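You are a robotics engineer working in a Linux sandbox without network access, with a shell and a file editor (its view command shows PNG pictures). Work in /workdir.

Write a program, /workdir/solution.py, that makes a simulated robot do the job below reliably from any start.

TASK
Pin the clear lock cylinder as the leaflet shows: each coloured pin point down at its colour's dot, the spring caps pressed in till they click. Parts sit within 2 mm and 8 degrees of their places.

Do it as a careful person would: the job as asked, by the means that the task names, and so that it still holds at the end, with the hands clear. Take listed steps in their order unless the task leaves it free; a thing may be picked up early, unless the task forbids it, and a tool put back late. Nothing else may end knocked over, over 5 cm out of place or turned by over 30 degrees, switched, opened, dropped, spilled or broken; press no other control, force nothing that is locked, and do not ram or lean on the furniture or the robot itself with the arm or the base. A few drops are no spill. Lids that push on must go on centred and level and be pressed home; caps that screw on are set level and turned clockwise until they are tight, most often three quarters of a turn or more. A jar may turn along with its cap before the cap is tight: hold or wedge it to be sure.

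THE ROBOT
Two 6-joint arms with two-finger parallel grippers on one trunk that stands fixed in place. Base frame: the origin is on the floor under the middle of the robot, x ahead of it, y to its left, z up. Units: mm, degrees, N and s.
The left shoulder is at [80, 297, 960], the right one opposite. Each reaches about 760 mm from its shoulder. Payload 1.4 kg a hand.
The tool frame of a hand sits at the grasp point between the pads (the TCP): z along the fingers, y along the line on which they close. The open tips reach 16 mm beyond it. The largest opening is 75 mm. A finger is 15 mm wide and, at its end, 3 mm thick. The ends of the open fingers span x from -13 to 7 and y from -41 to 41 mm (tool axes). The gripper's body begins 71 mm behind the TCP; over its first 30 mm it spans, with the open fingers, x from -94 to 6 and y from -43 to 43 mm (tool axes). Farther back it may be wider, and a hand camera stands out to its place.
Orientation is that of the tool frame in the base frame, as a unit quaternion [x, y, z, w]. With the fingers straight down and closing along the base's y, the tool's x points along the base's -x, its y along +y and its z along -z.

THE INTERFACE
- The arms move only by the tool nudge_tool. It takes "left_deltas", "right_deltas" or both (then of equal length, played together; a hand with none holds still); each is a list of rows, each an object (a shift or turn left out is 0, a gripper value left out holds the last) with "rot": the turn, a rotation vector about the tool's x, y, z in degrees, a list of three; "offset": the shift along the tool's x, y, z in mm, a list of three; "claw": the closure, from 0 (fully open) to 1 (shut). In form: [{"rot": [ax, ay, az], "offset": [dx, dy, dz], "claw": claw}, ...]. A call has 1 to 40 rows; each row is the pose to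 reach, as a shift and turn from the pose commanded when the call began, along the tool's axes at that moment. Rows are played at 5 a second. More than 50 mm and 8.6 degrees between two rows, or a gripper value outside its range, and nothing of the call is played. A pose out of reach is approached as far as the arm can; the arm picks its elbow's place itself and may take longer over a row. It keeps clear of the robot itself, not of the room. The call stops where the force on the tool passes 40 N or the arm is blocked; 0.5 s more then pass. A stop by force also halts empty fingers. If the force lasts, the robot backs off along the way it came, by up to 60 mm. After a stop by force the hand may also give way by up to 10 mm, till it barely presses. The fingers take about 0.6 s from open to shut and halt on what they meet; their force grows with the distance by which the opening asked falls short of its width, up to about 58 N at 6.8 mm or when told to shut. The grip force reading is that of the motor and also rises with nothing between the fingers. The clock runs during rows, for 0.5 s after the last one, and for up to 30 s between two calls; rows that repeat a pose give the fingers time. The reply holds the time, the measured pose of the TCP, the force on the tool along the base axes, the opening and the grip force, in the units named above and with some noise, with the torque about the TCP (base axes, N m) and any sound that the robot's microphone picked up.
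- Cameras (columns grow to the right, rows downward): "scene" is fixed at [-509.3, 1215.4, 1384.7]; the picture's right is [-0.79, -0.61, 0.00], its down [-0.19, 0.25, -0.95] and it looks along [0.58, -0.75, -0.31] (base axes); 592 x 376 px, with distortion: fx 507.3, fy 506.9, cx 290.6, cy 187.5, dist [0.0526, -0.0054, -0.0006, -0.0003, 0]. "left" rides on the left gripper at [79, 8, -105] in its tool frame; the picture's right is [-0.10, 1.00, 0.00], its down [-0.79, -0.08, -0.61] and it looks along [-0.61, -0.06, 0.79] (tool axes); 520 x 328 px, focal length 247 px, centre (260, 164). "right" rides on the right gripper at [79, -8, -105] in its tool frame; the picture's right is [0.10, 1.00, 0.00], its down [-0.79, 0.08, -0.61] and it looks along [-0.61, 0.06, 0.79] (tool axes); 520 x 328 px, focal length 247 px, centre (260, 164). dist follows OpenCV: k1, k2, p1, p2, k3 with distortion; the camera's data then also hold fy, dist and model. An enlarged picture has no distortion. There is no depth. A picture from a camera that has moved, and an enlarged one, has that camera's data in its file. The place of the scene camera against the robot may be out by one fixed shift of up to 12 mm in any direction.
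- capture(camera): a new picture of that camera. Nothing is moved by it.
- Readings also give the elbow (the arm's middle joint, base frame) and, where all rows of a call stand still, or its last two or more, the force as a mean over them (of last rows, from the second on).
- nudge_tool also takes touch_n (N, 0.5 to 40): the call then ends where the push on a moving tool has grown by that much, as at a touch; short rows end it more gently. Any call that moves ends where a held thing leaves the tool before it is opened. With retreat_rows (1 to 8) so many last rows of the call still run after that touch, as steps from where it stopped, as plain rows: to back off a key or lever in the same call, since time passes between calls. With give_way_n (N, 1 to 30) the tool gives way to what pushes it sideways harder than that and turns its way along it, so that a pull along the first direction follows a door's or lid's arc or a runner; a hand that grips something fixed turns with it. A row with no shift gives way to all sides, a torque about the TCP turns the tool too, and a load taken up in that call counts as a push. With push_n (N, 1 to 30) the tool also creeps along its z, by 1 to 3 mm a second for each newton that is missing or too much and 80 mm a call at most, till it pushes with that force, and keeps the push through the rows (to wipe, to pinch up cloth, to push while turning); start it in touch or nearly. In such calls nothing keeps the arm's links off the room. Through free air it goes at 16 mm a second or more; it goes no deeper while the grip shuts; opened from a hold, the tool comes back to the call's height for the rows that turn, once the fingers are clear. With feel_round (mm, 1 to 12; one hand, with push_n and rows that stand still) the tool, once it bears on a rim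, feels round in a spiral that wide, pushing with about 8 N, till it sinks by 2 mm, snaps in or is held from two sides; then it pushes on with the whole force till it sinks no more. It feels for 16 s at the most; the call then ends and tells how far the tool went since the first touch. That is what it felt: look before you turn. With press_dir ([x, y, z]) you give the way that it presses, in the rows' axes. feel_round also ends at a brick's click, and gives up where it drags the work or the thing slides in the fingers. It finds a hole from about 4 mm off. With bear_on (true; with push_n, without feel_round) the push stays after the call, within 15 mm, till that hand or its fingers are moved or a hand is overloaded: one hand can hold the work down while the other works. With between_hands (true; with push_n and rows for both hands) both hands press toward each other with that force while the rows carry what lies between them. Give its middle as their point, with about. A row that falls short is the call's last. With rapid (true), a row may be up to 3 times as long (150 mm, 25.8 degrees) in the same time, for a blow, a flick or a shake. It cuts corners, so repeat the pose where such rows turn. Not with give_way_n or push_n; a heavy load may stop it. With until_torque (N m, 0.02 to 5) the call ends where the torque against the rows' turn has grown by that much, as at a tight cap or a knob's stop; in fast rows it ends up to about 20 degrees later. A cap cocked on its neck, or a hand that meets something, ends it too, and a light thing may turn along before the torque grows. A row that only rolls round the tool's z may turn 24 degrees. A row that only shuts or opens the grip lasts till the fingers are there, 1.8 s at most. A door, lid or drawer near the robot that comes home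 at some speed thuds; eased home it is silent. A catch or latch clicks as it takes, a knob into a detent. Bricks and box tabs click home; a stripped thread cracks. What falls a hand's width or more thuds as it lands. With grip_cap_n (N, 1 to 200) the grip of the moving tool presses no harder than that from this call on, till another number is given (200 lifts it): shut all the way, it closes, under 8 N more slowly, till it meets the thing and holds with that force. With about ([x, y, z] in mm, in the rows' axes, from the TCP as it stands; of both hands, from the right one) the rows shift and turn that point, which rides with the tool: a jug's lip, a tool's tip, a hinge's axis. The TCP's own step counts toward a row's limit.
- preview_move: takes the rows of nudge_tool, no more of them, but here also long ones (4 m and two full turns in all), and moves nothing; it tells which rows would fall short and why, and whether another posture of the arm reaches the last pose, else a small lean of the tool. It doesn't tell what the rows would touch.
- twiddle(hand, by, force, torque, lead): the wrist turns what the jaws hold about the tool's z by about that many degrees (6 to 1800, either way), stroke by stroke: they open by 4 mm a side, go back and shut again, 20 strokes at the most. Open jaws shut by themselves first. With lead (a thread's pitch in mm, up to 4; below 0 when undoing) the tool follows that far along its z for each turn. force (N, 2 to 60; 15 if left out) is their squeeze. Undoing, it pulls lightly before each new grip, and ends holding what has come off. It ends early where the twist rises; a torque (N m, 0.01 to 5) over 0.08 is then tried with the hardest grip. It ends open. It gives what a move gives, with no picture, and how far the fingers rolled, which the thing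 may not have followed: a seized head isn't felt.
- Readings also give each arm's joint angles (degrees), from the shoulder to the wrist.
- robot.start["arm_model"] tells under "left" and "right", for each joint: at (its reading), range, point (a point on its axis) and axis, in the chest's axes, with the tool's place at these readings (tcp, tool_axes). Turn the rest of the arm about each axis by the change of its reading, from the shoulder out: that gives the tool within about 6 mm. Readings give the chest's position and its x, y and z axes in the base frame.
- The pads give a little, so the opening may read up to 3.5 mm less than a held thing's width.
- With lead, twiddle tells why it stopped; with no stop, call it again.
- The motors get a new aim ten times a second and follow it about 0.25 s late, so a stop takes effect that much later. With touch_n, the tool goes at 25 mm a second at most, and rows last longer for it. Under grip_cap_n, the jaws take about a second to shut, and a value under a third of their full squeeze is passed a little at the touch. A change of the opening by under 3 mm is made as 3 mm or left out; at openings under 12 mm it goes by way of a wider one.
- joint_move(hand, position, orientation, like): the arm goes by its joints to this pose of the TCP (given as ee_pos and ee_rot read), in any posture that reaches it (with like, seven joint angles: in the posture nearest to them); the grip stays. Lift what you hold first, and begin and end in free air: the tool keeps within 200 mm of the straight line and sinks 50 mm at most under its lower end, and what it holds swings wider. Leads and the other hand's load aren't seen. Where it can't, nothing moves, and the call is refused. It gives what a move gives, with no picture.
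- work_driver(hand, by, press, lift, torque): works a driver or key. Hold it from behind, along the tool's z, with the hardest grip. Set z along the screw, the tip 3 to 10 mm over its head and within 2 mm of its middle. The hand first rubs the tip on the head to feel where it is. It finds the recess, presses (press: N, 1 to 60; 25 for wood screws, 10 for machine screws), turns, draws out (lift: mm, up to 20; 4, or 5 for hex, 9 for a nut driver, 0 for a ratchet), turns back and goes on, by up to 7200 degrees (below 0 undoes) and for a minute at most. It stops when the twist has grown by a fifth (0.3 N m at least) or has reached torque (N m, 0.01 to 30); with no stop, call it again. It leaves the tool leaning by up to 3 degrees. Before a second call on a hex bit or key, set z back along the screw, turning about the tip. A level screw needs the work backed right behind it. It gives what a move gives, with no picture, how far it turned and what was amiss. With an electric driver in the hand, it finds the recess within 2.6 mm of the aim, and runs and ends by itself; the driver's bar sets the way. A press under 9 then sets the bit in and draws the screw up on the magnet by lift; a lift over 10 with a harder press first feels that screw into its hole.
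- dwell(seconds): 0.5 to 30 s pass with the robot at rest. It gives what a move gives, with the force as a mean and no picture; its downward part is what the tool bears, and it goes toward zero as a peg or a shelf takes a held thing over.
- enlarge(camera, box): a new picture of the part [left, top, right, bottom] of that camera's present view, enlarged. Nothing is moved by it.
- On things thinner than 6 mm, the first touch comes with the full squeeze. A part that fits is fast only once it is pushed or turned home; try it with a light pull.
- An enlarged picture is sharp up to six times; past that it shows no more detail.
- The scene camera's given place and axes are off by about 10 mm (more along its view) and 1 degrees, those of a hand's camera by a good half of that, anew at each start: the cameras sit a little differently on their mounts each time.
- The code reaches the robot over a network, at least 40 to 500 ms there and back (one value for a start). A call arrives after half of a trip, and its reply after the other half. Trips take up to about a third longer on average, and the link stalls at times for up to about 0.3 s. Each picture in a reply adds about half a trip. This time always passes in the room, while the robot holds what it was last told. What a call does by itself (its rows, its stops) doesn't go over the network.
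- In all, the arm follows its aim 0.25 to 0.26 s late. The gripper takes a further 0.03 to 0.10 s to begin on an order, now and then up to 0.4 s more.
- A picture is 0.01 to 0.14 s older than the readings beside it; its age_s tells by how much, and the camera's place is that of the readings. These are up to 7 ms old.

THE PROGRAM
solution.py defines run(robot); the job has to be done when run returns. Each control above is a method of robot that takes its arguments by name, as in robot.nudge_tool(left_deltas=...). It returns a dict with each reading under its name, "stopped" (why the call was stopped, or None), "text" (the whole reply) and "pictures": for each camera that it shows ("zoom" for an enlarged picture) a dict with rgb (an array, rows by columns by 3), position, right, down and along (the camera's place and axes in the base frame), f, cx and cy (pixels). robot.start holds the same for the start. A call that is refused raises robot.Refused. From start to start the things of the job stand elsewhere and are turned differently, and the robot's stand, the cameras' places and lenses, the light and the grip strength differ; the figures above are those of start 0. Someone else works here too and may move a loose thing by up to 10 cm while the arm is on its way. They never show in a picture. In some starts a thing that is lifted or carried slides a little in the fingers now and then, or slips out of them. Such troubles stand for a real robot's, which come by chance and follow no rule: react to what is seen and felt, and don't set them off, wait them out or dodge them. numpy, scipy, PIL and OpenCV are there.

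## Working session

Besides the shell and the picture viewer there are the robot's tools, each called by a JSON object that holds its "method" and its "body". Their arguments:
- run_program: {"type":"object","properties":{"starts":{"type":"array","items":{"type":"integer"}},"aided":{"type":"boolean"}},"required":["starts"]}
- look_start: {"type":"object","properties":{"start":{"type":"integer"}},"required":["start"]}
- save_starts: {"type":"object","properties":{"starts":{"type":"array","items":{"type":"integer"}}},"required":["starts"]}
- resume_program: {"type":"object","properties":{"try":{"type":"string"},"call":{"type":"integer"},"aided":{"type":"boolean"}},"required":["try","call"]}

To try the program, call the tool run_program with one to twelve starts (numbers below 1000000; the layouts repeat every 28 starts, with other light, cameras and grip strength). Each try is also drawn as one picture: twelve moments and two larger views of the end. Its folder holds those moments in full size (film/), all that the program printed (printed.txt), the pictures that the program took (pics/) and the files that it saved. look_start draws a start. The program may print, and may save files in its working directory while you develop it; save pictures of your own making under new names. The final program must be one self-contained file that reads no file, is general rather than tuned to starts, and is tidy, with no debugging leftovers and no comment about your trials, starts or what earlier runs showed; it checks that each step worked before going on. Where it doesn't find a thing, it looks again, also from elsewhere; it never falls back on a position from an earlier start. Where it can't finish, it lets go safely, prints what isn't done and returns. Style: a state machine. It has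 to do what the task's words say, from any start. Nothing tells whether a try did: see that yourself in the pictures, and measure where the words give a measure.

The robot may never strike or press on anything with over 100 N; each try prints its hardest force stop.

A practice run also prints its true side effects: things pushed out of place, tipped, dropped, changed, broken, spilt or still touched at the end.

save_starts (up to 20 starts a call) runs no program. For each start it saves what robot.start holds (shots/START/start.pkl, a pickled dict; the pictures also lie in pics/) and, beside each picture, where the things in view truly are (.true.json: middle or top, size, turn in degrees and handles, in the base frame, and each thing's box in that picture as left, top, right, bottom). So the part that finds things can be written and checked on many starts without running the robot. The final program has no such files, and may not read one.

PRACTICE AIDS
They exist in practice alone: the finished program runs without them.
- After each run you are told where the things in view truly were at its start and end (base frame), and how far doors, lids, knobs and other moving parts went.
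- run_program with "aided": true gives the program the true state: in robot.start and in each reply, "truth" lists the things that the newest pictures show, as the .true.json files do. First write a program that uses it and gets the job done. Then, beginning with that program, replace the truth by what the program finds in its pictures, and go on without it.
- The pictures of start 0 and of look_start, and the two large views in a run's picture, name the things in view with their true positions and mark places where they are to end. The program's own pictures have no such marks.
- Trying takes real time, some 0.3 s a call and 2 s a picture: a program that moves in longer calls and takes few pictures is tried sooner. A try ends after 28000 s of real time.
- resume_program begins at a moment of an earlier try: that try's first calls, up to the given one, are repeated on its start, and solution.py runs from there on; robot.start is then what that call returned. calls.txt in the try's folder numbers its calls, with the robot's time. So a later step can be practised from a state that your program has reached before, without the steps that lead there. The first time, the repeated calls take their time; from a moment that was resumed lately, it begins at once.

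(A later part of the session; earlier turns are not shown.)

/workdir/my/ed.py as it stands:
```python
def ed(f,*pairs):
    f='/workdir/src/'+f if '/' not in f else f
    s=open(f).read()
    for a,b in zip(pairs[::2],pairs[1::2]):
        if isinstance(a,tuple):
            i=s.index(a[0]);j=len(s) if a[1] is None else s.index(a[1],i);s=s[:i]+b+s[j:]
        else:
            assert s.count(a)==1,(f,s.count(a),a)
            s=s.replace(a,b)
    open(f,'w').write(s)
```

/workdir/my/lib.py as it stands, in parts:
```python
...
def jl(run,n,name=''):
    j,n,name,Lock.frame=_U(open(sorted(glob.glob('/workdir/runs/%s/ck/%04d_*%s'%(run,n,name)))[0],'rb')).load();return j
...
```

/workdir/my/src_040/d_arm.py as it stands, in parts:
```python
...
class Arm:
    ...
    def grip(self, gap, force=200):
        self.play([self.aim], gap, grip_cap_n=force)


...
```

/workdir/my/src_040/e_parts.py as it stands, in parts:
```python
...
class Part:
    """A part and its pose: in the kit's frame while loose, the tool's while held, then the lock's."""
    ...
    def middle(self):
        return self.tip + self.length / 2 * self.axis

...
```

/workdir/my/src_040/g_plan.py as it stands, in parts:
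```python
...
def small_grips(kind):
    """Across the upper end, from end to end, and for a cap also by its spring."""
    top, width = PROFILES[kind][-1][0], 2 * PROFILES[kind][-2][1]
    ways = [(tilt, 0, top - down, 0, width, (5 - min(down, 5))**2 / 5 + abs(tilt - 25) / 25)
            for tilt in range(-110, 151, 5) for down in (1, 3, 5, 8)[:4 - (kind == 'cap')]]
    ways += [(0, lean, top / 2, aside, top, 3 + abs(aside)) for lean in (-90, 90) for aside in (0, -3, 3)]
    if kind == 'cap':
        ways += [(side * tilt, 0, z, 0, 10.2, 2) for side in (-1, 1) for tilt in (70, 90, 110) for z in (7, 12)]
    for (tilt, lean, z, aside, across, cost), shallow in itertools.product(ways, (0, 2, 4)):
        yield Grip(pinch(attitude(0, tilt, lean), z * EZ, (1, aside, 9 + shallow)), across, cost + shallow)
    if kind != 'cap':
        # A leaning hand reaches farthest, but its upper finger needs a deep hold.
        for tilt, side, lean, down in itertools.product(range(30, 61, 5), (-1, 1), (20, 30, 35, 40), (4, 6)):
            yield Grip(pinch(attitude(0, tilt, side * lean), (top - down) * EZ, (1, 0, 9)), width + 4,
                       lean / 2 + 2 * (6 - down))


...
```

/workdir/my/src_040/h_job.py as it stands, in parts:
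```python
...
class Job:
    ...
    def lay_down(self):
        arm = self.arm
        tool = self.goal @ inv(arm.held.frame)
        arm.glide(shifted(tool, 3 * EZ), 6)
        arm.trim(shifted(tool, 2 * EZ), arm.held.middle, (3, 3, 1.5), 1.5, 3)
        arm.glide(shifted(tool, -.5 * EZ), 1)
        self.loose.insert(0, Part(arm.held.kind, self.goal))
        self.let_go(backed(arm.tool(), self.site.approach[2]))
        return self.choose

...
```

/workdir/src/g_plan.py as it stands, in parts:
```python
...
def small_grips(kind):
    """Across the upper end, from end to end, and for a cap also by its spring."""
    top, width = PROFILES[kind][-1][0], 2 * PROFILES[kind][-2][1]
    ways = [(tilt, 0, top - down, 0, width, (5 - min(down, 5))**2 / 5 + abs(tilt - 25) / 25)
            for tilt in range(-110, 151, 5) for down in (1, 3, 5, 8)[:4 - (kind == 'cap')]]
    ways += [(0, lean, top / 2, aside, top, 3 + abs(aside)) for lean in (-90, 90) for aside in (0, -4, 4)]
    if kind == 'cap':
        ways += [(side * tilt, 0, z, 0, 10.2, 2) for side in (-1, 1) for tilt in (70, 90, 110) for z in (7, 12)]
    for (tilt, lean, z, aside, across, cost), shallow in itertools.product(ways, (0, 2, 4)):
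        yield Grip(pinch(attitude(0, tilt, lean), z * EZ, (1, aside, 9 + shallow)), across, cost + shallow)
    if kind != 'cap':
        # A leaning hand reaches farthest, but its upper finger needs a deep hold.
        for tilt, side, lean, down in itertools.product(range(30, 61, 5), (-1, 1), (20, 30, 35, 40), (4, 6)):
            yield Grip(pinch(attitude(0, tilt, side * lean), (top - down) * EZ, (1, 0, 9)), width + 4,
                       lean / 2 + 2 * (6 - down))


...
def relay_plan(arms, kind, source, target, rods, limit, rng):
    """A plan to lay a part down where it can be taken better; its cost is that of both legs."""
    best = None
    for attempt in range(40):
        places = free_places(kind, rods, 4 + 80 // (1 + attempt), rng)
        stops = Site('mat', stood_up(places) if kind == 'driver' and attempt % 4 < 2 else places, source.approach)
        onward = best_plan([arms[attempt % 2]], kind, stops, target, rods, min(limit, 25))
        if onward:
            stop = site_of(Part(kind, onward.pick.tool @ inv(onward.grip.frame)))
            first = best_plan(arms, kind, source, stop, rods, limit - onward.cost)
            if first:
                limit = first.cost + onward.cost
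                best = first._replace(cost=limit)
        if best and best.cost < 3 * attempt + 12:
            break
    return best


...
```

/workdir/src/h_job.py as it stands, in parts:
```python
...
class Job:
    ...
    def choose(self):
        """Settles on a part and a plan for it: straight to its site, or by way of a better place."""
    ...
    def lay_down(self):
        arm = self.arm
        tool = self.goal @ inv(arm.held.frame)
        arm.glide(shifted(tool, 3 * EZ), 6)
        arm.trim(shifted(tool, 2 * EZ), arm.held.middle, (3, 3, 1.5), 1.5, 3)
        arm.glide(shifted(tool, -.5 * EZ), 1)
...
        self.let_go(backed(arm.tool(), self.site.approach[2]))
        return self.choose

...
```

```bash
cd /workdir && cat src/dev.py my/mock.py ex/full.py ex/r.py; cat ex/cases; ls; ls my ex
```

```text
# ---- development harness (not part of the final program)
import sys as _sys, pickle as _pk, time as _tm, os as _os, traceback as _tb
np.set_printoptions(precision=2,suppress=True,linewidth=220)
cv2.setNumThreads(1)
class Rec:
    def __init__(s,robot):
        s._r=robot;s.start=robot.start;s.Refused=robot.Refused;s.n=0;s.truth=robot.start.get('truth');s._f=open('log.pk','wb');s.t=0;s.views=[];s.TR={};s._v=open('views.pk','wb')
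        _pk.dump(('start',{},robot.start),s._f)
    def __getattr__(s,name):
        if name.startswith('_'): raise AttributeError(name)
        def f(**k):
            s.n+=1
            try: r=getattr(s._r,name)(**k)
            except s.Refused as e: print('#%d REFUSED'%s.n,name,e);raise
            s.truth=r.get('truth',s.truth);s.t=r.get('time',s.t)
            for t in r.get('truth') or []: s.TR[t['name'],tuple(t['centre'])]=dict(t,n=s.n)
            _pk.dump((name,k,{**r,'pictures':{}}),s._f)
            if name!='preview_move' and (r['stopped'] or 'short by' in r['text']): print('#%d STOP'%s.n,r['stopped'],[l for l in r['text'].split('\n') if 'short' in l])
            for l in r['text'].split('\n'):
                if 'sound' in l or 'heard' in l: print('#%d'%s.n,l)
            return r
        return f
def dev(main):
    def run(robot):
        out=_sys.stdout;_sys.stdout=open('out.txt','w',buffering=1);t=_tm.time();global R;R=Rec(robot)
        try: main(R)
        except Exception: _tb.print_exc(file=_sys.stdout);print('CRASH',_tb.format_exc()[-80:],file=out)
        while R.views: _flush()
        print('calls',R.n,'real %.0f cpu %.0f'%(_tm.time()-t,_tm.process_time()));R._f.close();_sys.stdout=out
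    return run
def D(*a): print('#%d'%R.n,*[round(float(x),2) if isinstance(x,(float,np.floating)) else x for x in a])
def save(name,obj): _pk.dump(obj,open(name+'.pkl','wb'))
def vd(v): return dict(v.__dict__)
def _st(a): return {k:(vd(v) if k=='wide' else (v.kind,v.frame) if k=='held' and v else v) for k,v in a.__dict__.items() if k not in('robot','other')}
def ckpt(name,arms,extra=None): save('ck_'+name,([_st(a) for a in arms],extra,R.n));D('CKPT',name)
def restore(path):
    st,extra,R.n=_pk.load(open(path,'rb'));arms=[]
    for d in st:
        a=Arm.__new__(Arm);a.__dict__.update(d);a.robot=R;w=View.__new__(View);w.__dict__.update(d['wide']);a.wide=w;a.__dict__.pop('droop',None);a.held=None if d['held'] is None else Part(*d['held']);a.note(a.reply);arms.append(a)
    arms[0].other,arms[1].other=arms[::-1]
    return arms,extra
def draw(name,views,parts):
    ims=[]
    for v in views:
        im=v.rgb[:,:,::-1].copy()
        for p in parts:
            P=apply(p.frame,p.edges(apply(inv(p.frame),v.eye))[:,0]);px=v.project(P)
            for q in px[v.shows(px)]: cv2.circle(im,tuple(np.rint(q*16).astype(int).tolist()),10,(0,255,0),-1,cv2.LINE_AA,4)
        ims.append(im[::-1,::-1])
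    cv2.imwrite('d_%03d_%s.jpg'%(R.n,name),np.hstack(ims))
_vo=Arm.view_of
def _view_of(self,picture):
    v=_vo(self,picture);R.views.append((R.n,self.name,self.gap,v))
    while len(R.views)>8: _flush()
    return v
def _flush():
    n,name,gap,v=R.views.pop(0);d=vd(v);d.update(n=n,arm=name,gap=gap,rgb=cv2.imencode('.png',v.rgb,[cv2.IMWRITE_PNG_COMPRESSION,1])[1],free=cv2.imencode('.png',v.free)[1]);_pk.dump(d,R._v);R._v.flush()
Arm.view_of=_view_of
_loc=Arm.locate
def _locate(self,*a,**k):
    b=self.tool();ok=_loc(self,*a,**k);D('  loc',self.name,'OK' if ok else 'FAIL',self.match,-self.miss(b,(0,0,10))[:3].round(1),'lock',np.r_[(Lock.to_kit(LOCK_MIDDLE)-LOCK_MIDDLE)[:2],turn_of(Lock.frame)[2]].round(1));return ok
Arm.locate=_locate
# ---- job logging and checkpoints
import io as _io
class _P(_pk.Pickler):
    def persistent_id(s,o):
        if isinstance(o,Rec): return 'R'
        if isinstance(o,type) and globals().get(o.__name__) is o and o.__name__ in('Arm','View','Part','Site','Grip','Stand','Plan','Job'): return o.__name__
class _U(_pk.Unpickler):
    def persistent_load(s,i): return globals().get(i)
def jload(path):
    j,n,name,Lock.frame=_U(open(path,'rb')).load()
    return j,n,name
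def resume(d,n):
    import glob
    j,R.n,name=jload(sorted(glob.glob('/workdir/runs/%s/ck/%04d_*'%(d,n)))[0]);D('RESUMED',d,name);return j,getattr(j,name)
def _pd(p): return '%s(%.1f,%.1f,%.1f %s)'%(p.kind,*p.middle,'h%d t%d'%(heading(p.axis),angle(p.axis,EZ)) if p.small else turn_of(p.frame[:3,:3]@ALONG_BORE.T).round(1))
def _state(name):
    f=getattr(Job,name)
    def g(self):
        _os.makedirs('ck',exist_ok=True);R.k=R.__dict__.get('k',0)+1
        with open('ck/%04d_%03d_%s'%(R.n,R.k,name),'wb') as o: _P(o).dump((self,R.n,name,Lock.frame))
        D('==',name,'t=%.0f'%R.t);r=f(self)
        if name in('choose','rescue') and r==self.approach:
            p=self.plan;D('PLAN',_pd(self.part),p.arm.name,p.site.name,p.site.hole,'cost',p.cost,p.grip.cost,p.pick.cost,'w',p.grip.width,p.pick.gap,'z',p.grip.frame[:3,2].round(2),p.arm.solve(p.pick.tool).round())
        if name=='survey': D('LOOSE',dict(self.missing()),' '.join(map(_pd,self.loose)))
        if name=='read_dots': D(self.dots)
        return r
    g.__name__=name;setattr(Job,name,g)
for _n in 'wake survey read_dots rescue choose approach grasp carry lay_down slide_in push_home check_seat drop_in press inspect recover finish straighten tamp shove'.split():
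    if hasattr(Job,_n): _state(_n)
_bf=best_fit
def best_fit(part,fit,guesses,good):
    S=[]
    def f(*a):
        r=fit(*a);S.append(r[1]);return r
    p,sh=_bf(part,f,guesses,good);D('  fit',sh,'(%.2f %d)'%(S[0],len(S)),_pd(p),'d',(p.middle-part.middle).round(1),turn_of(inv(part.frame)@p.frame).round(1));return p,sh
_sil=seen_in_lock
def seen_in_lock(part,views):
    f=Part.fit;S=[]
    def g(*a,**k):
        r=f(*a,**k);S.append(r);return r
    Part.fit=g;r=_sil(part,views);Part.fit=f;D('  inlock',r,S[0][1],_pd(S[0][0]));return r
_cf=confirm
def confirm(part,views,rods):
    p=_cf(part,views,rods);draw('pre_'+part.kind+('' if p else '_FAIL'),views,[p or part])
    if p and p.small: D('  discord',discord(views,p.kind,p.middle[None],p.axis))
    return p
_fh=fit_in_hand
def fit_in_hand(held,tool,views):
    p=_fh(held,tool,views);draw('hand_'+held.kind+('' if p else '_FAIL'),views,[Part(held.kind,tool@(p or held).frame)]);return p
def _mv(name):
    f=getattr(Arm,name)
    def g(self,*a,**k):
        r=f(self,*a,**k)
        if self.knows_fingers:
            if self.held: p=self.load();w=('tip',p.tip.round(1),(np.degrees(p.axis[:2]) if p.small else turn_of(p.frame[:3,:3]@ALONG_BORE.T)).round(1))
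            else: w=('pad',apply(self.tool(),(0,0,12)).round(1))
            if name in('trim','glide') and not self.held: w+=('miss',self.miss(a[0],(0,0,12)).round(1))
            D('   ',name,*w,'F',self.reply[self.name+'_ft_force'],'gap',self.gap)
        return r
    setattr(Arm,name,g)
for _n in('glide','trim','lean','grip'): _mv(_n)
_dc=dot_colours
def dot_colours(v):
    r=_dc(v);D('dots',r);return r
_sel=select
def select(c,wanted,known,least):
    r=_sel(c,wanted,known,least);D('SELECT',dict(wanted),least,' '.join('%s%d'%(p.kind[:3],100*s) for s,p in sorted(c,key=lambda e:-e[0]) if p in r));return r
# dry run of the state machine with perfect moves and stubbed vision
exec(open('/workdir/my/lib.py').read())
cv2.setNumThreads(1)
import traceback
def play(self,aims,gap=None,**o):
    N[0]+=1;self.aim=aims[-1];self.q=np.array(aims[-1]);self.lag=np.zeros(6);self.friction=np.full(6,.01)
    assert np.isfinite(aims).all()
    self.sounds="snap"
    if gap is not None: self.gap=max(gap,J.plan.grip.width-1.5) if ST[0]=='grasp' else gap
    return True
Arm.play=play;Arm.anchor=lambda s:None;Arm.locate=lambda *a,**k:True
Arm.snap=Arm.panorama=lambda s:V[0];Arm.close_up=lambda s,*a:V[0]
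Arm.lean=lambda s,r,p,f:s.glide(shifted(s.tool(),3*unit(f[-1])));Arm.give=lambda s,*a:np.zeros(6)
Part.fit=lambda s,*a,**k:(Part(s.kind,s.frame),.9)
def discord(*a): return np.zeros(1)
def dot_colours(v): return tuple('green purple orange red yellow blue'.split()),1
def seen_in_lock(part,views): return True
for k in map(int,sys.argv[1:]):
    arms,P=world(k);V,_=survey(k);t0=time.time();N=[0];ST=[''];out=[]
    J=Job(arms[0].robot);J.arms=arms;J.loose=P;J.arm=arms[1]
    for a in arms: a.lost=None;a.shunned=[];a.sounds=""
    s=J.read_dots
    while s:
        ST[0]=s.__name__
        try:
            s=s()
            if s==J.approach and (J.plan.cost>20 or J.plan.site.name=='mat' or ST[0]=='rescue' or J.part.kind=='core'): p=J.part;out.append('%s(%d,%d h%d t%d):%s%.0fw%d%s'%(p.kind,*p.middle[:2],heading(p.axis),angle(p.axis,EZ),J.plan.arm.name[0],J.plan.cost,J.plan.grip.width,'>' if J.plan.site.name=='mat' else ''))
        except Trouble as t:
            out.append('[%s: %s]'%(ST[0],t));J.setbacks+=1;s=J.recover if J.setbacks<3 else None
        if len(out)>15: break
    print(k,'%.0fs'%(time.time()-t0),N,len(J.clicked),' | '.join(out),flush=True)
@dev
def run(robot):
    j=Job(robot);j.run(j.wake)
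import glob as _g
CASES={}
@dev
def run(robot):
    t=robot.start['time']
    for run_,n,upto in eval(open('/workdir/ex/cases').read()):
        for l in open('/workdir/runs/%s/out.txt'%run_):
            if l.startswith('#%d == '%n) and abs(float(l.split('t=')[1])-t)<3: break
        else: continue
        break
    j,s=resume(run_,n);count=[0];f=j.fitted
    def fitted(self,c):
        count[0]+=1;_f(self,c)
    _f=Job.fitted;Job.fitted=fitted;_c=Job.choose
    def choose(self): return self.finish if count[0]>=upto else _c(self)
    Job.choose=choose
    j.run(s)
[('038_start131',482,1),('037_start113',505,1),('036_start47',490,1)]
__pycache__
ex
my
pics
runs
shots
solution.py
src
start0
sur
ex:
body.py
cal.py
cases
e1.py
e2.py
e3.py
e4.py
e5.py
e6.py
e7.py
e8.py
full.py
h.py
r.py
s1.py
watchcap.py

my:
G.pkl
G4.pkl
T.pkl
T3.pkl
T4.pkl
a.png
b.png
b.sh
ba.py
ba2.py
ba3.py
ba4.py
ba5.py
ba6.py
body.pkl
c.png
cand
cand.py
capR.pkl
capfit.py
capfit2.py
capfit3.py
capfit4.py
coll.py
core.py
core2.py
cs.py
cu.pkl
cu2.pkl
dh.py
drv.py
ed.py
fc.py
ff.py
fr.pkl
fr.py
fs.py
fw.py
jf.py
kf.py
l19.py
lib.py
links.py
m.py
m_left_0.png
m_left_18.png
m_left_27.png
m_left_9.png
m_right_0.png
m_right_18.png
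m_right_27.png
m_right_9.png
m_scene_0.png
m_scene_18.png
m_scene_27.png
m_scene_9.png
mem.py
mock.py
mont.py
near.py
o.sh
o1.txt
o2.txt
pe.py
pe0.txt
pe1.txt
reach.py
reach2.py
replan.py
rough.py
s.sh
slid.py
slips.py
src_030
src_033
src_036b
st.py
t.py
tab.py
tf.py
ti.py
tp.py
when.py
why.py
why2.py
```

```bash
cd /workdir && cp -r src my/src_040 && export OMP_NUM_THREADS=1 OPENBLAS_NUM_THREADS=1 && cat > /tmp/e.py <<'EOF'
exec(open('/workdir/my/ed.py').read())
ed('h_job.py',"""        self.loose.insert(0, Part(arm.held.kind, self.goal))
""","""        place = min(self.site.frames, key=lambda frame: np.abs(frame - self.goal).sum())
        self.loose.insert(0, Part(arm.held.kind, place))
""")
ed('g_plan.py',"for aside in (0, -3, 3)]","for aside in (0, -4, 4)]")
EOF
python3 /tmp/e.py && cat > my/rl.py <<'EOF'
exec(open('/workdir/my/lib.py').read())
cv2.setNumThreads(1)
for run,n in [('038_start131',482),('036_start47',490),('037_start113',505),('037_start113',526),('037_start107',475)][int(sys.argv[1])::2]:
    for seed in range(3):
        j=jl(run,n,'choose');j.rng=np.random.default_rng(seed);t=time.time()
        try:
            j.choose();p=j.plan
            print(run,n,seed,j.part.kind,j.part.middle.round(),p.arm.name,p.site.name,'cost %.1f grip %.1f pick %.1f w %.0f'%(p.cost,p.grip.cost,p.pick.cost,p.grip.width),p.site.frames[0][:3,3].round(),p.site.frames[0][:3,2].round(1),'%.0fs'%(time.time()-t),flush=True)
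        except Trouble as e: print(run,n,seed,e,'%.0fs'%(time.time()-t),flush=True)
EOF
python3 my/rl.py 0 > my/o1.txt 2>&1 & python3 my/rl.py 1 > /workdir/my/o2.txt 2>&1; wait; cat /workdir/my/o1.txt /workdir/my/o2.txt
```

```text
038_start131 482 0 driver [122. 151.  21.] left mat cost 27.1 grip 17.5 pick 3.9 w 16 [-23. 279.  11.] [-0.  0.  1.] 6s
038_start131 482 1 driver [122. 151.  21.] left mat cost 27.6 grip 17.5 pick 3.9 w 16 [-24. 180.  11.] [-0.  0.  1.] 7s
038_start131 482 2 driver [122. 151.  21.] left mat cost 27.4 grip 17.5 pick 3.9 w 16 [-32. 219.  11.] [-0.  0.  1.] 6s
037_start113 505 0 no driver is found within reach 18s
037_start113 505 1 driver [ 75. 355.   6.] left mat cost 32.5 grip 11.0 pick 8.9 w 20 [-14. 218.  17.] [-0.1  1.   0. ] 6s
037_start113 505 2 driver [ 75. 355.   6.] left mat cost 33.3 grip 11.0 pick 8.9 w 20 [ -9. 262.  17.] [-0.1  1.   0. ] 8s
037_start107 475 0 driver [ 81. 270.  17.] left hole cost 44.2 grip 6.8 pick 36.1 w 12 [ -5.  -5. 130.] [0. 0. 1.] 18s
037_start107 475 1 driver [ 81. 270.  17.] left hole cost 44.2 grip 6.8 pick 36.1 w 12 [ -5.  -5. 130.] [0. 0. 1.] 18s
037_start107 475 2 driver [ 81. 270.  17.] left hole cost 44.2 grip 6.8 pick 36.1 w 12 [ -5.  -5. 130.] [0. 0. 1.] 17s
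036_start47 490 0 driver [122. 151.  21.] left mat cost 27.5 grip 17.5 pick 4.3 w 16 [-23. 279.  11.] [-0.  0.  1.] 6s
036_start47 490 1 driver [122. 151.  21.] left mat cost 28.0 grip 17.5 pick 4.3 w 16 [-24. 180.  11.] [-0.  0.  1.] 7s
036_start47 490 2 driver [122. 151.  21.] left mat cost 27.8 grip 17.5 pick 4.3 w 16 [-32. 219.  11.] [-0.  0.  1.] 7s
037_start113 526 0 driver [ 81. 353.   6.] left hole cost 52.3 grip 6.4 pick 36.5 w 12 [ -5.  -5. 130.] [0. 0. 1.] 19s
037_start113 526 1 driver [ 81. 353.   6.] left mat cost 44.8 grip 11.0 pick 21.2 w 20 [-14. 218.  17.] [-0.1  1.   0. ] 9s
037_start113 526 2 driver [ 81. 353.   6.] left mat cost 45.7 grip 11.0 pick 21.2 w 20 [ -9. 262.  17.] [-0.1  1.   0. ] 9s
```

```bash
cd /workdir && export OMP_NUM_THREADS=1 OPENBLAS_NUM_THREADS=1 && cat > /tmp/e.py <<'EOF'
exec(open('/workdir/my/ed.py').read())
ed('g_plan.py',"for attempt in range(40):","for attempt in range(100):")
EOF
python3 /tmp/e.py; (python3 /workdir/my/rl.py 0 > /workdir/my/o1.txt 2>&1 & python3 /workdir/my/rl.py 1 > /workdir/my/o2.txt 2>&1; wait); cat /workdir/my/o1.txt /workdir/my/o2.txt
```

```text
038_start131 482 0 driver [122. 151.  21.] left mat cost 27.1 grip 17.5 pick 3.9 w 16 [-23. 279.  11.] [-0.  0.  1.] 7s
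038_start131 482 1 driver [122. 151.  21.] left mat cost 27.6 grip 17.5 pick 3.9 w 16 [-24. 180.  11.] [-0.  0.  1.] 8s
038_start131 482 2 driver [122. 151.  21.] left mat cost 27.4 grip 17.5 pick 3.9 w 16 [-32. 219.  11.] [-0.  0.  1.] 7s
037_start113 505 0 driver [ 75. 355.   6.] left mat cost 40.4 grip 11.0 pick 8.9 w 20 [ -4. 236.  17.] [-0.7 -0.7  0. ] 26s
037_start113 505 1 driver [ 75. 355.   6.] left mat cost 32.5 grip 11.0 pick 8.9 w 20 [-14. 218.  17.] [-0.1  1.   0. ] 6s
037_start113 505 2 driver [ 75. 355.   6.] left mat cost 33.3 grip 11.0 pick 8.9 w 20 [ -9. 262.  17.] [-0.1  1.   0. ] 8s
037_start107 475 0 driver [ 81. 270.  17.] left hole cost 44.2 grip 6.8 pick 36.1 w 12 [ -5.  -5. 130.] [0. 0. 1.] 39s
037_start107 475 1 driver [ 81. 270.  17.] left hole cost 44.2 grip 6.8 pick 36.1 w 12 [ -5.  -5. 130.] [0. 0. 1.] 38s
037_start107 475 2 driver [ 81. 270.  17.] left hole cost 44.2 grip 6.8 pick 36.1 w 12 [ -5.  -5. 130.] [0. 0. 1.] 39s
036_start47 490 0 driver [122. 151.  21.] left mat cost 27.5 grip 17.5 pick 4.3 w 16 [-23. 279.  11.] [-0.  0.  1.] 7s
036_start47 490 1 driver [122. 151.  21.] left mat cost 28.0 grip 17.5 pick 4.3 w 16 [-24. 180.  11.] [-0.  0.  1.] 8s
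036_start47 490 2 driver [122. 151.  21.] left mat cost 27.8 grip 17.5 pick 4.3 w 16 [-32. 219.  11.] [-0.  0.  1.] 7s
037_start113 526 0 driver [ 81. 353.   6.] left hole cost 52.3 grip 6.4 pick 36.5 w 12 [ -5.  -5. 130.] [0. 0. 1.] 40s
037_start113 526 1 driver [ 81. 353.   6.] left mat cost 44.8 grip 11.0 pick 21.2 w 20 [-14. 218.  17.] [-0.1  1.   0. ] 8s
037_start113 526 2 driver [ 81. 353.   6.] left mat cost 45.7 grip 11.0 pick 21.2 w 20 [ -9. 262.  17.] [-0.1  1.   0. ] 9s
```

```bash
cd /workdir && export OMP_NUM_THREADS=1 OPENBLAS_NUM_THREADS=1; ls sur | grep '^w' | tr '\n' ' '; (timeout 560 python3 my/mock.py $(seq 0 2 27) > my/o1.txt 2>&1 & timeout 560 python3 my/mock.py $(seq 1 2 27) > my/o2.txt 2>&1; wait); cat my/o1.txt my/o2.txt | sort -n | cut -c1-330
```

```text
w0.pkl w1.pkl w10.pkl w11.pkl w12.pkl w13.pkl w14.pkl w15.pkl w16.pkl w17.pkl w18.pkl w19.pkl w2.pkl w20.pkl w21.pkl w22.pkl w23.pkl w24.pkl w25.pkl w26.pkl w27.pkl w3.pkl w4.pkl w5.pkl w6.pkl w7.pkl w8.pkl w9.pkl 0 15s [297] 6 core(-81,-458 h165 t88):r3w49
1 21s [333] 6 cap(-164,-107 h152 t115):l17w16 | core(-21,-260 h20 t88):r17w49> | core(-20,-205 h-104 t90):r5w49 | driver(21,350 h84 t89):l21w12 | driver(74,354 h-89 t90):l33w20>
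2 11s [300] 6 core(-127,-275 h178 t89):r3w49
3 33s [311] 6 core(-57,-268 h-158 t88):r4w49 | [approach: the cap lies otherwise than was thought] | cap(-147,133 h23 t84):r12w10> | [approach: the cap lies otherwise than was thought]
4 46s [324] 6 core(-39,-236 h72 t88):r7w49 | driver(-6,249 h-19 t90):r21w12 | cap(-91,-74 h-104 t84):r22w16 | cap(-151,-47 h-72 t83):r12w10> | cap(-144,-6 h89 t84):r35w37>
5 49s [329] 6 cap(-166,-19 h9 t56):l4w16 | core(-19,-244 h125 t88):r5w49 | cap(-101,148 h-22 t84):l13w16> | cap(-151,31 h57 t82):r11w10> | [approach: the cap lies otherwise than was thought]
6 37s [314] 6 core(-4,-239 h-109 t88):r6w49 | [approach: the driver lies otherwise than was thought] | cap(-141,-82 h95 t83):r23w37>
7 49s [307] 6 core(-16,-261 h-91 t90):r13w49 | cap(-144,69 h-102 t84):l27w16
8 10s [298] 6 core(13,-245 h72 t88):r11w49
9 33s [319] 6 cap(-169,122 h1 t57):l2w16 | core(-104,-204 h-89 t90):r6w49 | cap(-157,93 h-28 t76):r12w10>
10 32s [331] 6 cap(-166,-42 h44 t57):r3w16 | core(-69,-283 h-9 t88):r21w49> | core(-17,-180 h-94 t90):r5w49 | cap(-146,-88 h81 t84):r19w10>
11 19s [339] 6 cap(-169,28 h-13 t58):r4w16 | cap(-163,58 h146 t114):l19w16 | core(-104,-204 h-90 t89):r9w49
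12 30s [299] 6 core(-25,-315 h88 t82):r6w49
13 10s [302] 6 core(-105,-204 h-90 t89):r7w49
14 10s [296] 6 core(30,-268 h-91 t89):r6w49
15 10s [327] 6 cap(-164,122 h-15 t53):l2w16 | cap(-164,-110 h-4 t54):r3w16 | core(-105,-204 h-90 t90):r10w49
16 51s [312] 6 core(-48,-277 h-170 t88):r8w49 | cap(-145,108 h-81 t84):l24w37>
17 13s [305] 6 core(-12,-244 h57 t88):r19w49> | core(-20,-205 h-104 t90):r5w49
18 41s [319] 6 core(-134,-208 h16 t87):r50w49> | core(-8,-186 h-109 t90):r6w49 | cap(-98,-87 h90 t84):r12w37>
19 19s [324] 6 cap(-167,-109 h41 t58):r3w16 | core(-105,-204 h-90 t90):r7w49 | yellow(-171,219 h179 t89):r21w12 | driver(122,150 h-56 t0):l28w16>
20 19s [313] 6 core(-105,-204 h-90 t90):r9w49 | driver(-9,234 h-1 t89):l23w12>
21 13s [297] 6 core(-104,-204 h-89 t89):r6w49
22 12s [316] 6 cap(-171,-108 h-130 t105):r12w16 | [approach: the cap lies otherwise than was thought] | cap(-167,46 h-147 t111):r13w16 | core(-11,-258 h-156 t88):r5w49
23 14s [313] 6 cap(-163,16 h-167 t113):r15w16 | core(-104,-204 h-89 t90):r9w49 | cap(-144,-93 h-86 t84):r21w16
24 47s [321] 6 cap(-171,96 h17 t59):r3w16 | core(-34,-279 h10 t88):r13w49> | core(-1,-189 h118 t90):r5w49 | driver(97,352 h85 t89):l22w12
25 8s [295] 6 core(-124,-285 h149 t90):r9w56
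26 23s [306] 6 core(17,-234 h-96 t88):r8w49
27 13s [310] 6 core(-127,-196 h-170 t89):r6w49 | cap(-148,112 h-80 t83):r19w10>
```

```bash
cd /workdir && cat src/f_find.py
```

```text
# ---------------------------------------------------------------- finding the parts

TINTS = dict(red=(1, .38, .35), yellow=(1, .87, .3), green=(.48, 1, .57), orange=(1, .63, .33),
             blue=(.35, .54, 1), purple=(.79, .48, 1), driver=(1, .93, .86), cap=(1, .78, .35))
CRISP = 10000
SIGHTS = dict(core=((120, 100), (10, 80)), key=((170, 90), (40, 90)))     # close-ups: where, how wide


def complex_of(pixels):
    return np.ascontiguousarray(pixels, np.float32).view(np.complex64)[..., 0]


def pixels_of(numbers):
    return np.ascontiguousarray(numbers, np.complex64)[..., None].view(np.float32)


def grain(view):
    """How the edges run in a picture, as doubled angles; near CRISP in size where one stands out."""
    image = np.sqrt(view.smooth())
    field = ((cv2.Sobel(image, -1, 1, 0) + 1j * cv2.Sobel(image, -1, 0, 1))**2).sum(2)
    field = pixels_of(field / (np.abs(field) + 4 + .2 * cv2.blur(np.abs(field), (9, 9))))
    return (CRISP * (cv2.blur(field, (45, 45)) - cv2.GaussianBlur(field, (0, 0), .8))).astype(np.int16)


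@functools.cache
def stencil(kind):
    """A turned part's outline: points and steps (along it, to its side, toward the eye), and
    for each the end that must face the eye for it to show."""
    profile, rows = PROFILES[kind], []
    if kind == 'cap':
        rows += [(z, side, 2, 0, 2, 0, 0) for z in range(1, 20, 2) for side in (-3, 0, 3)]
        rows += [(31.5, side, 7, 5, 0, 0, 0) for side in (-3.5, 0, 3.5)]
        profile = profile[2:]
    for (z, radius), (end, other) in zip(profile, profile[1:]):
        count = min(int((end - z) / 3), 12)
        rows += [(z + s * (end - z), side * (radius + s * (other - radius)), 0,
                  (end - z) / count, side * (other - radius) / count, 0, 0)
                 for s in (np.arange(count) + .5) / max(count, 1) for side in (-1, 1)]
    rims = dict(driver=[(.8, 5.5, -1), (19.2, 5.5, 1)], cap=[(20, 5.5, -9), (36.2, 7.8, 1)],
                core=[(1, 24, -1), (128, 28, 0), (146, 28, 1)])
    for z, radius, end in rims.get(kind, [(1.5, 4, -1), (profile[-1][0] - .4, 5.8, 1)]):
        count = 12 if radius < 10 else 24
        for a in (np.arange(count) + .5) * 2 * np.pi / count:
            out = radius * np.array([np.cos(a), np.sin(a)])
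            rows.append((z, *out, 0, *(out[::-1] * (-1, 1) * 2 * np.pi / count), end * (a > np.pi)))
    rows = np.array(rows, np.float32)
    rows[:, 0] -= profile[-1][0] / 2
    return rows[:, :3].T, rows[:, 3:6].T, rows[:, 6]


def out_of_sight(points, eye):
    return screened(points, eye, [RACK_BLOCK])


def in_sight(view, points, margin=8, hidden=out_of_sight):
    seen = view.shows(view.project(points), margin)
    seen[seen] = ~hidden(points[seen], view.eye)
    return seen


def likeness(views, grains, kind, middles, axes):
    """For each pose of a part, how well its outline matches the views that show it (about 0 to 1)."""
    if len(middles) > 2000:
        return np.concatenate([likeness(views, grains, kind, middles[k:k + 2000], axes[k:k + 2000])
                               for k in range(0, len(middles), 2000)])
    points, steps, ends = stencil(kind)
    total, count = np.zeros(len(middles)), np.full(len(middles), .7)
    for view, field in zip(views, grains):
        seen = in_sight(view, middles)
        middle, axis = middles[seen], axes[seen]
        side = unit(np.cross(axis, view.eye - middle))
        centre = complex_of(view.project(middle))[:, None]
        spans = np.stack([axis, side, np.cross(side, axis)], 1)
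        depths = ((spans @ view.camera[:3, 2]) * view.scale(middle)[:, None] / view.f).astype(np.float32)
        spans = (complex_of(view.project(middle[:, None] + spans)) - centre) * (1 + depths)
        at = spans @ points / (1 + depths @ points)
        along = spans @ steps - at * (depths @ steps)
        facing = np.sign(((view.eye - middle) * axis).sum(1))[:, None]
        along *= (ends == 0) | (ends == facing)
        length = np.abs(along) + 1e-6
        found = complex_of(sample(field, pixels_of(centre + at))) / CRISP
        total[seen] += ((found * along.conj()**2).real / length).sum(1) / length.sum(1)
        count[seen] += 1
    return total / count * (1.2 if kind == 'cap' else 1)


def terrain(points):
    """The height of what a small part would rest on under each point."""
    height = ground(points).astype(float)
    for local, boxes in ((points, [*HOLDER_BLOCKS, RACK_BLOCK]), (Lock.from_kit(points), [PLINTH])):
        for box in boxes:
            height[((local[..., :2] > box[:2]) & (local[..., :2] < box[3:5])).all(-1)] = box[5]
    return height


def resting(kind, spots, yaws, slopes):
    """Middles and axes of a part that lies at the spots, sloping more or less over any step."""
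    part = Part(kind, pose())
    along, radii = part.balls()[:, 2] - part.length / 2, part.balls()[:, 3]
    flat = np.stack([np.cos(yaws), np.sin(yaws), 0 * yaws], -1)
    under = terrain(spots[:, None] + 1.2 * along[:, None] * flat[:, None])
    rise = (under[:, -1] - under[:, 0]) * slopes + radii[-1] - radii[0]
    axes = unit(flat + rise[:, None] / (along[-1] - along[0] + 5) * EZ)
    return np.c_[spots[:, :2], (under + radii - along * axes[:, 2:]).max(1)], axes


def sunk(kind, middles, axes):
    """How far each pose would have the part stuck in the bench or a fixture, or an end afloat."""
    part, upright = Part(kind, pose()), np.abs(axes[:, 2]) > .98
    balls = np.tile(part.balls()[[[0, 1], [3, 4]]], (len(middles), 1, 1, 1))
    balls[..., :3] = middles[:, None, None] + (balls[..., 2:3] - part.length / 2) * axes[:, None, None]
    room = np.sort(clearance(balls, far=8))
    afloat = np.where(upright, room[:, 0], room[:, 1] - 6 * np.abs(axes[:, 2]))
    in_holder = upright & (norm(middles[:, None, :2] - HOLDERS).min(1) < 2)
    return (np.maximum(-room[:, 0] - 1.2, 0) + np.maximum(afloat - 1.5, 0) / 2) * ~in_holder


def peaks(points, scores, apart, count):
    """Indices of the best points that keep a distance from each other."""
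    order, found = np.argsort(-scores)[:20000], []
    while len(order) and len(found) < count:
        found.append(order[0])
        order = order[norm(points[order] - points[order[0]]) > apart]
    return np.array(found, int)


def climb(score, middles, axes, shift, tilt, rng, draws):
    """Improves each pose by ever finer random steps; returns the poses and their scores."""
    rows = np.arange(len(middles))
    for width in .65**np.arange(6):
        steps = width * rng.normal(size=(2, len(rows), draws, 3))
        steps[:, :, 0] = 0
        moved, tilted = middles[:, None] + shift * steps[0], unit(axes[:, None] + tilt * steps[1])
        scores = score(moved.reshape(-1, 3), tilted.reshape(-1, 3)).reshape(-1, draws)
        best = scores.argmax(1)
        middles, axes = moved[rows, best], tilted[rows, best]
    return middles, axes, scores.max(1)


def busy_spots(views, grains, spots):
    """Those of the spots round which the views show edges that run in several directions."""
    total, count = np.zeros(len(spots)), np.full(len(spots), .3)
    for view, field in zip(views, grains):
        field = field / np.float32(CRISP)
        mixed = cv2.blur(norm(field), (35, 35)) - norm(cv2.blur(field, (35, 35)))
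        seen = in_sight(view, spots)
        total[seen] += sample(mixed, view.project(spots[seen]))
        count[seen] += 1
    return spots[total / count > .045]


def white_of(view):
    """The colour that the grey mat has in a view."""
    pixels = view.project(np.mgrid[-150:130:12, -290:330:12, MAT_Z:MAT_Z + 1].reshape(3, -1).T)
    mat = sample(view.rgb, pixels)[view.shows(pixels)] + 1.
    mat = mat / mat.max(1, keepdims=True)
    mat = mat[mat.min(1) > .75]
    return np.median(mat, 0) if len(mat) > 5 else np.ones(3)


def tints(views, clouds, hidden=out_of_sight):
    """The colour of each cloud of points, brightness aside; glare counts for little."""
    total = np.full((len(clouds), 3), 1e-6)
    for view in views:
        rgb = sample(view.rgb, view.project(clouds)) + 1.
        weight = np.interp(rgb.max(2), (15, 60, 240, 254), (.03, 1, 1, .03))
        weight *= in_sight(view, clouds.reshape(-1, 3), 2, hidden).reshape(weight.shape)
        rgb /= white_of(view)
        total += (rgb * (weight / rgb.max(2))[..., None]).sum(1)
    return total / total.max(1, keepdims=True)


def discord(views, kind, middles, axes, hidden=out_of_sight):
    """How far the colour that the views show at each pose is from the kind's own."""
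    cloud = np.random.default_rng(0).uniform(-2.5, 2.5, (20, 3))
    below_top = np.linspace(6, 13 if kind in PIN_LENGTH else 7, len(cloud))[:, None]
    seen = 1 - tints(views, middles[:, None] + (PROFILES[kind][-1][0] / 2 - below_top) * axes.reshape(-1, 1, 3)
                     + cloud, hidden)
    wanted = 1 - np.array(TINTS[kind])
    depth = np.clip(seen @ wanted / (wanted @ wanted), *((0, 2.5) if kind == 'driver' else (.5, 1.4)))
    return norm(seen - depth[:, None] * wanted)


class Search:
    """Looks for loose parts in a set of views."""

    def __init__(self, views):
        self.views, self.rng = views, np.random.default_rng(0)
        self.fine = [grain(view) for view in views]
        self.coarse = [cv2.GaussianBlur(field, (0, 0), 1.8) for field in self.fine]

    def score(self, kind, middles, axes):
        unlikely = 0
        if kind != 'core':
            perched = (terrain(middles) > MAT_Z) & (axes[:, 2] < .98)
            unlikely = .05 * sunk(kind, middles, axes) + .07 * perched
        return likeness(self.views, self.fine, kind, middles, axes) - unlikely

    def lying(self, kind, spots, turns, count):
        """The most promising ways for a part to lie at the spots."""
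        grains = [cv2.GaussianBlur(field, (0, 0), 5) for field in self.fine] if kind == 'core' else self.coarse
        tried = []
        for some in np.array_split(spots, 1 + len(spots) * turns // 20000):
            yaws = (np.arange(turns) + self.rng.random((len(some), 1))) * 2 * np.pi / turns
            poses = resting(kind, np.repeat(some, turns, 0), yaws.ravel(), self.rng.uniform(.3, 1.6, yaws.size))
            scores = likeness(self.views, grains, kind, *poses)
            tried.append([values[np.argsort(-scores)[:4000]] for values in (*poses, scores)])
        middles, axes, scores = map(np.concatenate, zip(*tried))
        best = peaks(middles + 6 * axes, scores, 6, count)
        return middles[best], axes[best]

    def refine(self, kind, middles, axes, shift, tilt):
        """The best few of many rough poses, made exact, as (score, part)."""
        score = functools.partial(self.score, kind)
        for draws, kept in ((30, 20), (150, 12)):
            middles, axes, scores = climb(score, middles, axes, shift, tilt, self.rng, draws)
            if kind != 'core':
                scores -= 1.2 * np.maximum(discord(self.views, kind, middles, axes) - .06, 0)
            best = peaks(middles + 6 * axes, scores, 4, kept)
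            middles, axes, scores = middles[best], axes[best], scores[best]
        return [(value, Part.at(kind, middle, axis)) for value, middle, axis in zip(scores, middles, axes)]

    def small(self, kinds, spots):
        """Candidates for pins and caps at the spots, as (score, part)."""
        spots, found, lying = busy_spots(self.views, self.fine, spots), [], {}
        for kind in kinds if len(spots) else []:
            length = PROFILES[kind][-1][0]
            shape = kind if kind == 'cap' else 'driver' if length < 24 else 'orange'
            if shape not in lying:
                lying[shape] = self.lying(shape, spots, *((18, 250) if kind == 'cap' else (9, 60)))
            middles, axes = lying[shape]
            if kind in PIN_LENGTH:
                middles, axes = np.tile(middles, (2, 1)), np.vstack([axes, -axes])
            found += self.refine(kind, middles, axes, 2, np.array([.15, .15, .25]))
            middles = np.c_[spots[:, :2], ground(spots) + length / 2]
            axes = np.tile(-EZ if kind == 'cap' else EZ, (len(spots), 1))
            best = peaks(middles, likeness(self.views, self.coarse, kind, middles, axes), 8, 30)
            found += self.refine(kind, middles[best], axes[best], np.array([1, 1, 0]), 0)
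            middles = np.array([(x, y, MAT_Z + length / 2) for x, y in HOLDERS])
            found += self.refine(kind, middles, np.tile(EZ, (len(middles), 1)), 0, 0)
        return [self.vetted(score, part) for score, part in found if score > .19]

    def vetted(self, score, part):
        """A candidate fitted edge by edge; the share of its edges that are found counts toward its score."""
        views = [view for view in self.views if in_sight(view, part.middle[None])[0]]
        part, share = refit(part, views, 1)
        return score / 2 + .3 * share * len(views) / (len(views) + .4) + .03 * (part.axis[2] > .98), part

    def stowed(self):
        """Candidates for the key in its stand, the core in its cradle and caps in their rack."""
        parts = [Part(kind, pose(ALONG_BORE, at)) for kind, at in STOWED.items()]
        parts += [Part('cap', pose(at=(x, y, RACK_Z - CAP_SHANK))) for x, y in RACK]
        fits = [part.fit(self.views, np.diag([.5, .5, .5, 1, 1, 1])**2) for part in parts]
        return [(share - .25, part) for part, share in fits]

    def core(self, spots):
        """Candidates for the core, each rolled so that its mark lies where the views show red."""
        middles, axes = self.lying('core', spots, 48, 100)
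        middles, axes = np.vstack([middles, middles - 18 * axes]), np.tile(axes, (2, 1))
        rolls = np.array([pose(turn(roll * EZ)) for roll in range(-100, 101, 2)])
        stripe, found = np.array([(0, 28, z, 0) for z in range(133, 144)], float), []
        for score, core in self.refine('core', middles, axes, 3, .07)[:4]:
            for _ in range(2):
                seen = tints(self.views, carried(core.frame @ rolls, stripe)[..., :3])
                redness = seen[:, 0] - seen[:, 1] + .5 * seen[:, 2]
                redness -= cv2.blur(redness, (1, 15)).ravel()
                core = Part('core', core.frame @ rolls[redness.argmax()])
                core, share = core.fit(self.views, np.diag([1.5, 1.5, 1.5, 2, 2, 4])**2)
            found.append(((score + share + redness.max()) / 3.2, core))
        return found

    def candidates(self, kinds, middle, reach):
        """Candidates for parts of these kinds within reach of a place."""
        fine, coarse = (spots[norm((spots - middle)[:, :2]) < reach] for spots in map(bench_spots, (3, 6)))
        found = self.stowed() + self.small([kind for kind in kinds if kind in TINTS], fine)
        return found + self.core(coarse[coarse[:, 1] < -40]) if 'core' in kinds else found


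def bench_spots(step):
    return np.mgrid[BENCH_FRONT - 30:150:step, -520:470:step, 18:19].reshape(3, -1).T.astype(float)


def sights_of(part):
    """The close-ups that a part is measured in, as (point, span)."""
    return [(part.tip + z * part.axis, span)
            for z, span in SIGHTS.get(part.kind, [(part.length / 2, part.length + 20)])]


def refit(part, views, shift, hidden=screened):
    """Fits a part that may be off by shift mm, keeping it on what it stands or lies on."""
    def fit(guess, *doubt):
        return guess.fit(views, np.diag(doubt)**2, hidden=hidden)

    if not part.small:
        return fit(part, shift, shift / 2, shift, .5, 1, 2)
    if abs(part.axis[2]) > .98:
        return fit(part, shift, shift, .2, .3, .3, .1)
    leaning = fit(part, shift, .7, shift, 3, 3 * shift, .1)
    if abs(part.axis[2]) > .45 or np.ptp(terrain(apply(part.frame, part.balls()[:, :3]))):
        return leaning
    middles, axes = resting(part.kind, part.middle[None], np.radians([heading(part.axis)]), 1)
    flat = fit(Part.at(part.kind, middles[0], axes[0]), shift, .2, shift, .7, 3 * shift, .1)
    return flat if flat[1] > leaning[1] - .08 else leaning


def best_fit(part, fit, guesses, good):
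    """What fit(guess, shift) makes of a part's pose or, where that is clearly better, of other guesses."""
    def merit(result):
        found, share = result
        return share - min(.002 * (angle(found.axis, part.axis) + norm(found.middle - part.middle)), .05)

    usual = fit(part, 1.5)
    if usual[1] > good:
        return usual
    results = [fit(guess, 2.5) for guess in guesses]
    for kept in (5, 3, 2):
        results += [fit(found, 1.5) for found, _ in sorted(results, key=merit)[-kept:]]
    best = max(results, key=merit)
    return best if merit(best) > merit(usual) + .04 else usual


def confirm(part, views, rods):
    """The part as close-ups show it near the place where it is thought to be, or None."""
    def hidden(points, eye):
        return screened(points, eye) | behind_rods(points, eye, rods)

    def fit(guess, shift):
        ways = [guess] + [guess.reversed()] * (part.kind in PIN_LENGTH)
        return max((refit(way, views, shift, hidden) for way in ways), key=lambda result: result[1])

    middle, yaws = pose(at=part.middle), (-12, 12) if part.small and abs(part.axis[2]) < .98 else ()
    steps = [(*turn(a * EZ) @ (far, 0, 0), 0, 0, yaw)
             for far, yaw in [(4, 0), (8, 0), *[(4, yaw) for yaw in yaws]] for a in range(0, 360, 60)]
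    found, share = best_fit(part, fit, [part.moved(middle @ twist(step) @ inv(middle)) for step in steps], .72)
    off_colour = part.kind in PIN_LENGTH and discord(views, part.kind, found.middle[None], found.axis) > .25
    return found if share > .5 and not off_colour else None


def fit_in_hand(held, tool, views):
    """A held part's pose in the tool's frame, or None; it may have slid and turned between the pads."""
    def fit(guess, shift):
        rock = shift if held.kind == 'key' else 1
        axes, doubt = np.kron(np.eye(2), guess.frame[:3, :3]), np.diag([shift, .6, shift, rock, 4, rock])
        found, share = guess.moved(tool).fit(views, axes.T @ doubt**2 @ axes, apply(inv(guess.frame), 9 * EZ))
        return found.moved(inv(tool)), share

    pads = pose(at=9 * EZ)
    slips = [(x, 0, z, 0, tilt, 0) for tilt in (0, -6, 6, -12, 12, -20, 20, -30, 30, -42, 42)
             for x, z in ((-2, -1.5), (2, 1.5))] + [(x, 0, .7 * x, 0, 0, 0) for x in (-10, -6, 6, 10)]
    guesses = [held.moved(pads @ twist(slip) @ inv(pads)) for slip in slips]
    if held.kind == 'key':
        # Once off its shoulder, the key is pinched across its round bow.
        bow = pose(at=-apply(held.frame, BOW))
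        guesses += [held.moved(twist(slip) @ bow)
                    for slip in np.random.default_rng(0).normal((4, 0, 17, 0, 0, 0), (3, 0, 4, 3, 5, 3), (40, 6))]
    found, share = best_fit(held, fit, guesses, .78 if held.small else .62)
    # One picture tells little of a small part's distance from the camera.
    sight = unit(9 * EZ - apply(inv(tool), views[0].eye))
    farther = (apply(found.frame @ inv(held.frame), 9 * EZ) - 9 * EZ) @ sight
    return found.moved(pose(at=-.7 * held.small * farther * sight)) if share > .4 else None


def seen_in_lock(part, views):
    """Whether the views show a pin or cap in its place, through the clear housing."""
    def plated(points, eye):
        x0, y0, _, x1, y1, top = TOWER
        plates = (x0, y0, top - 2, x1, y1, top), (x0, y0, 0, x1, y0 + 2, top), (x0, y1 - 2, 0, x1, y1, top)
        return behind(Lock.from_kit(points), Lock.from_kit(eye), plates)

    def but_top(points, eye):
        return plated(points, eye) | (points[:, 2] < points[:, 2].max() - 2.5)

    found, share = part.moved(Lock.frame).fit(views, np.diag([.3, .3, .8, .3, .3, 1])**2, hidden=but_top)
    if part.kind not in PIN_LENGTH:
        return share > .55 and discord(views, part.kind, found.middle[None], found.axis, plated)[0] < .22
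    patch = found.tip + found.length * EZ + np.random.default_rng(0).uniform(-1, 1, (30, 3)) * (3, 1, 0)
    on, beside = (np.log(tints(views, np.array([patch - far * EY, patch + far * EY]), plated)) for far in (2, 9))
    hue = np.log(TINTS[part.kind]) - np.log(TINTS[part.kind]).mean()
    return share > .3 and (on - beside).mean(0) @ hue > .25 * hue @ hue


def dot_colours(views):
    """The colours of the dots in the chambers' order, and by how much that beats the next best."""
    disc = np.random.default_rng(0).uniform(-2.3, 2.3, (20, 3)) * (1, 1, 0)
    seen = unit(1 - tints(views, Lock.to_kit([(DOT_X, y, DOT_Z) for y in CHAMBERS])[:, None] + disc))
    ranked = sorted((sum(norm(dot - unit(1 - np.array(TINTS[colour]))) for dot, colour in zip(seen, order)),
                     order) for order in itertools.permutations(PIN_LENGTH))
    return ranked[0][1], ranked[1][0] - ranked[0][0]


def overlap(a, b):
    ours, theirs = (carried(part.frame, part.balls()) for part in (a, b))
    return (norm(ours[:, None, :3] - theirs[:, :3]) < .65 * (ours[:, 3:] + theirs[:, 3])).any()


def select(candidates, wanted, known, least):
    """The best candidates that fill the wanted numbers of each kind without overlapping."""
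    wanted, chosen = collections.Counter(wanted), []
    for score, part in sorted(candidates, key=lambda entry: -entry[0] - .06 * (entry[1].kind == 'cap')):
        if score > least and wanted[part.kind] and not any(overlap(part, other) for other in known + chosen):
            wanted[part.kind] -= 1
            chosen.append(part)
    return chosen
```

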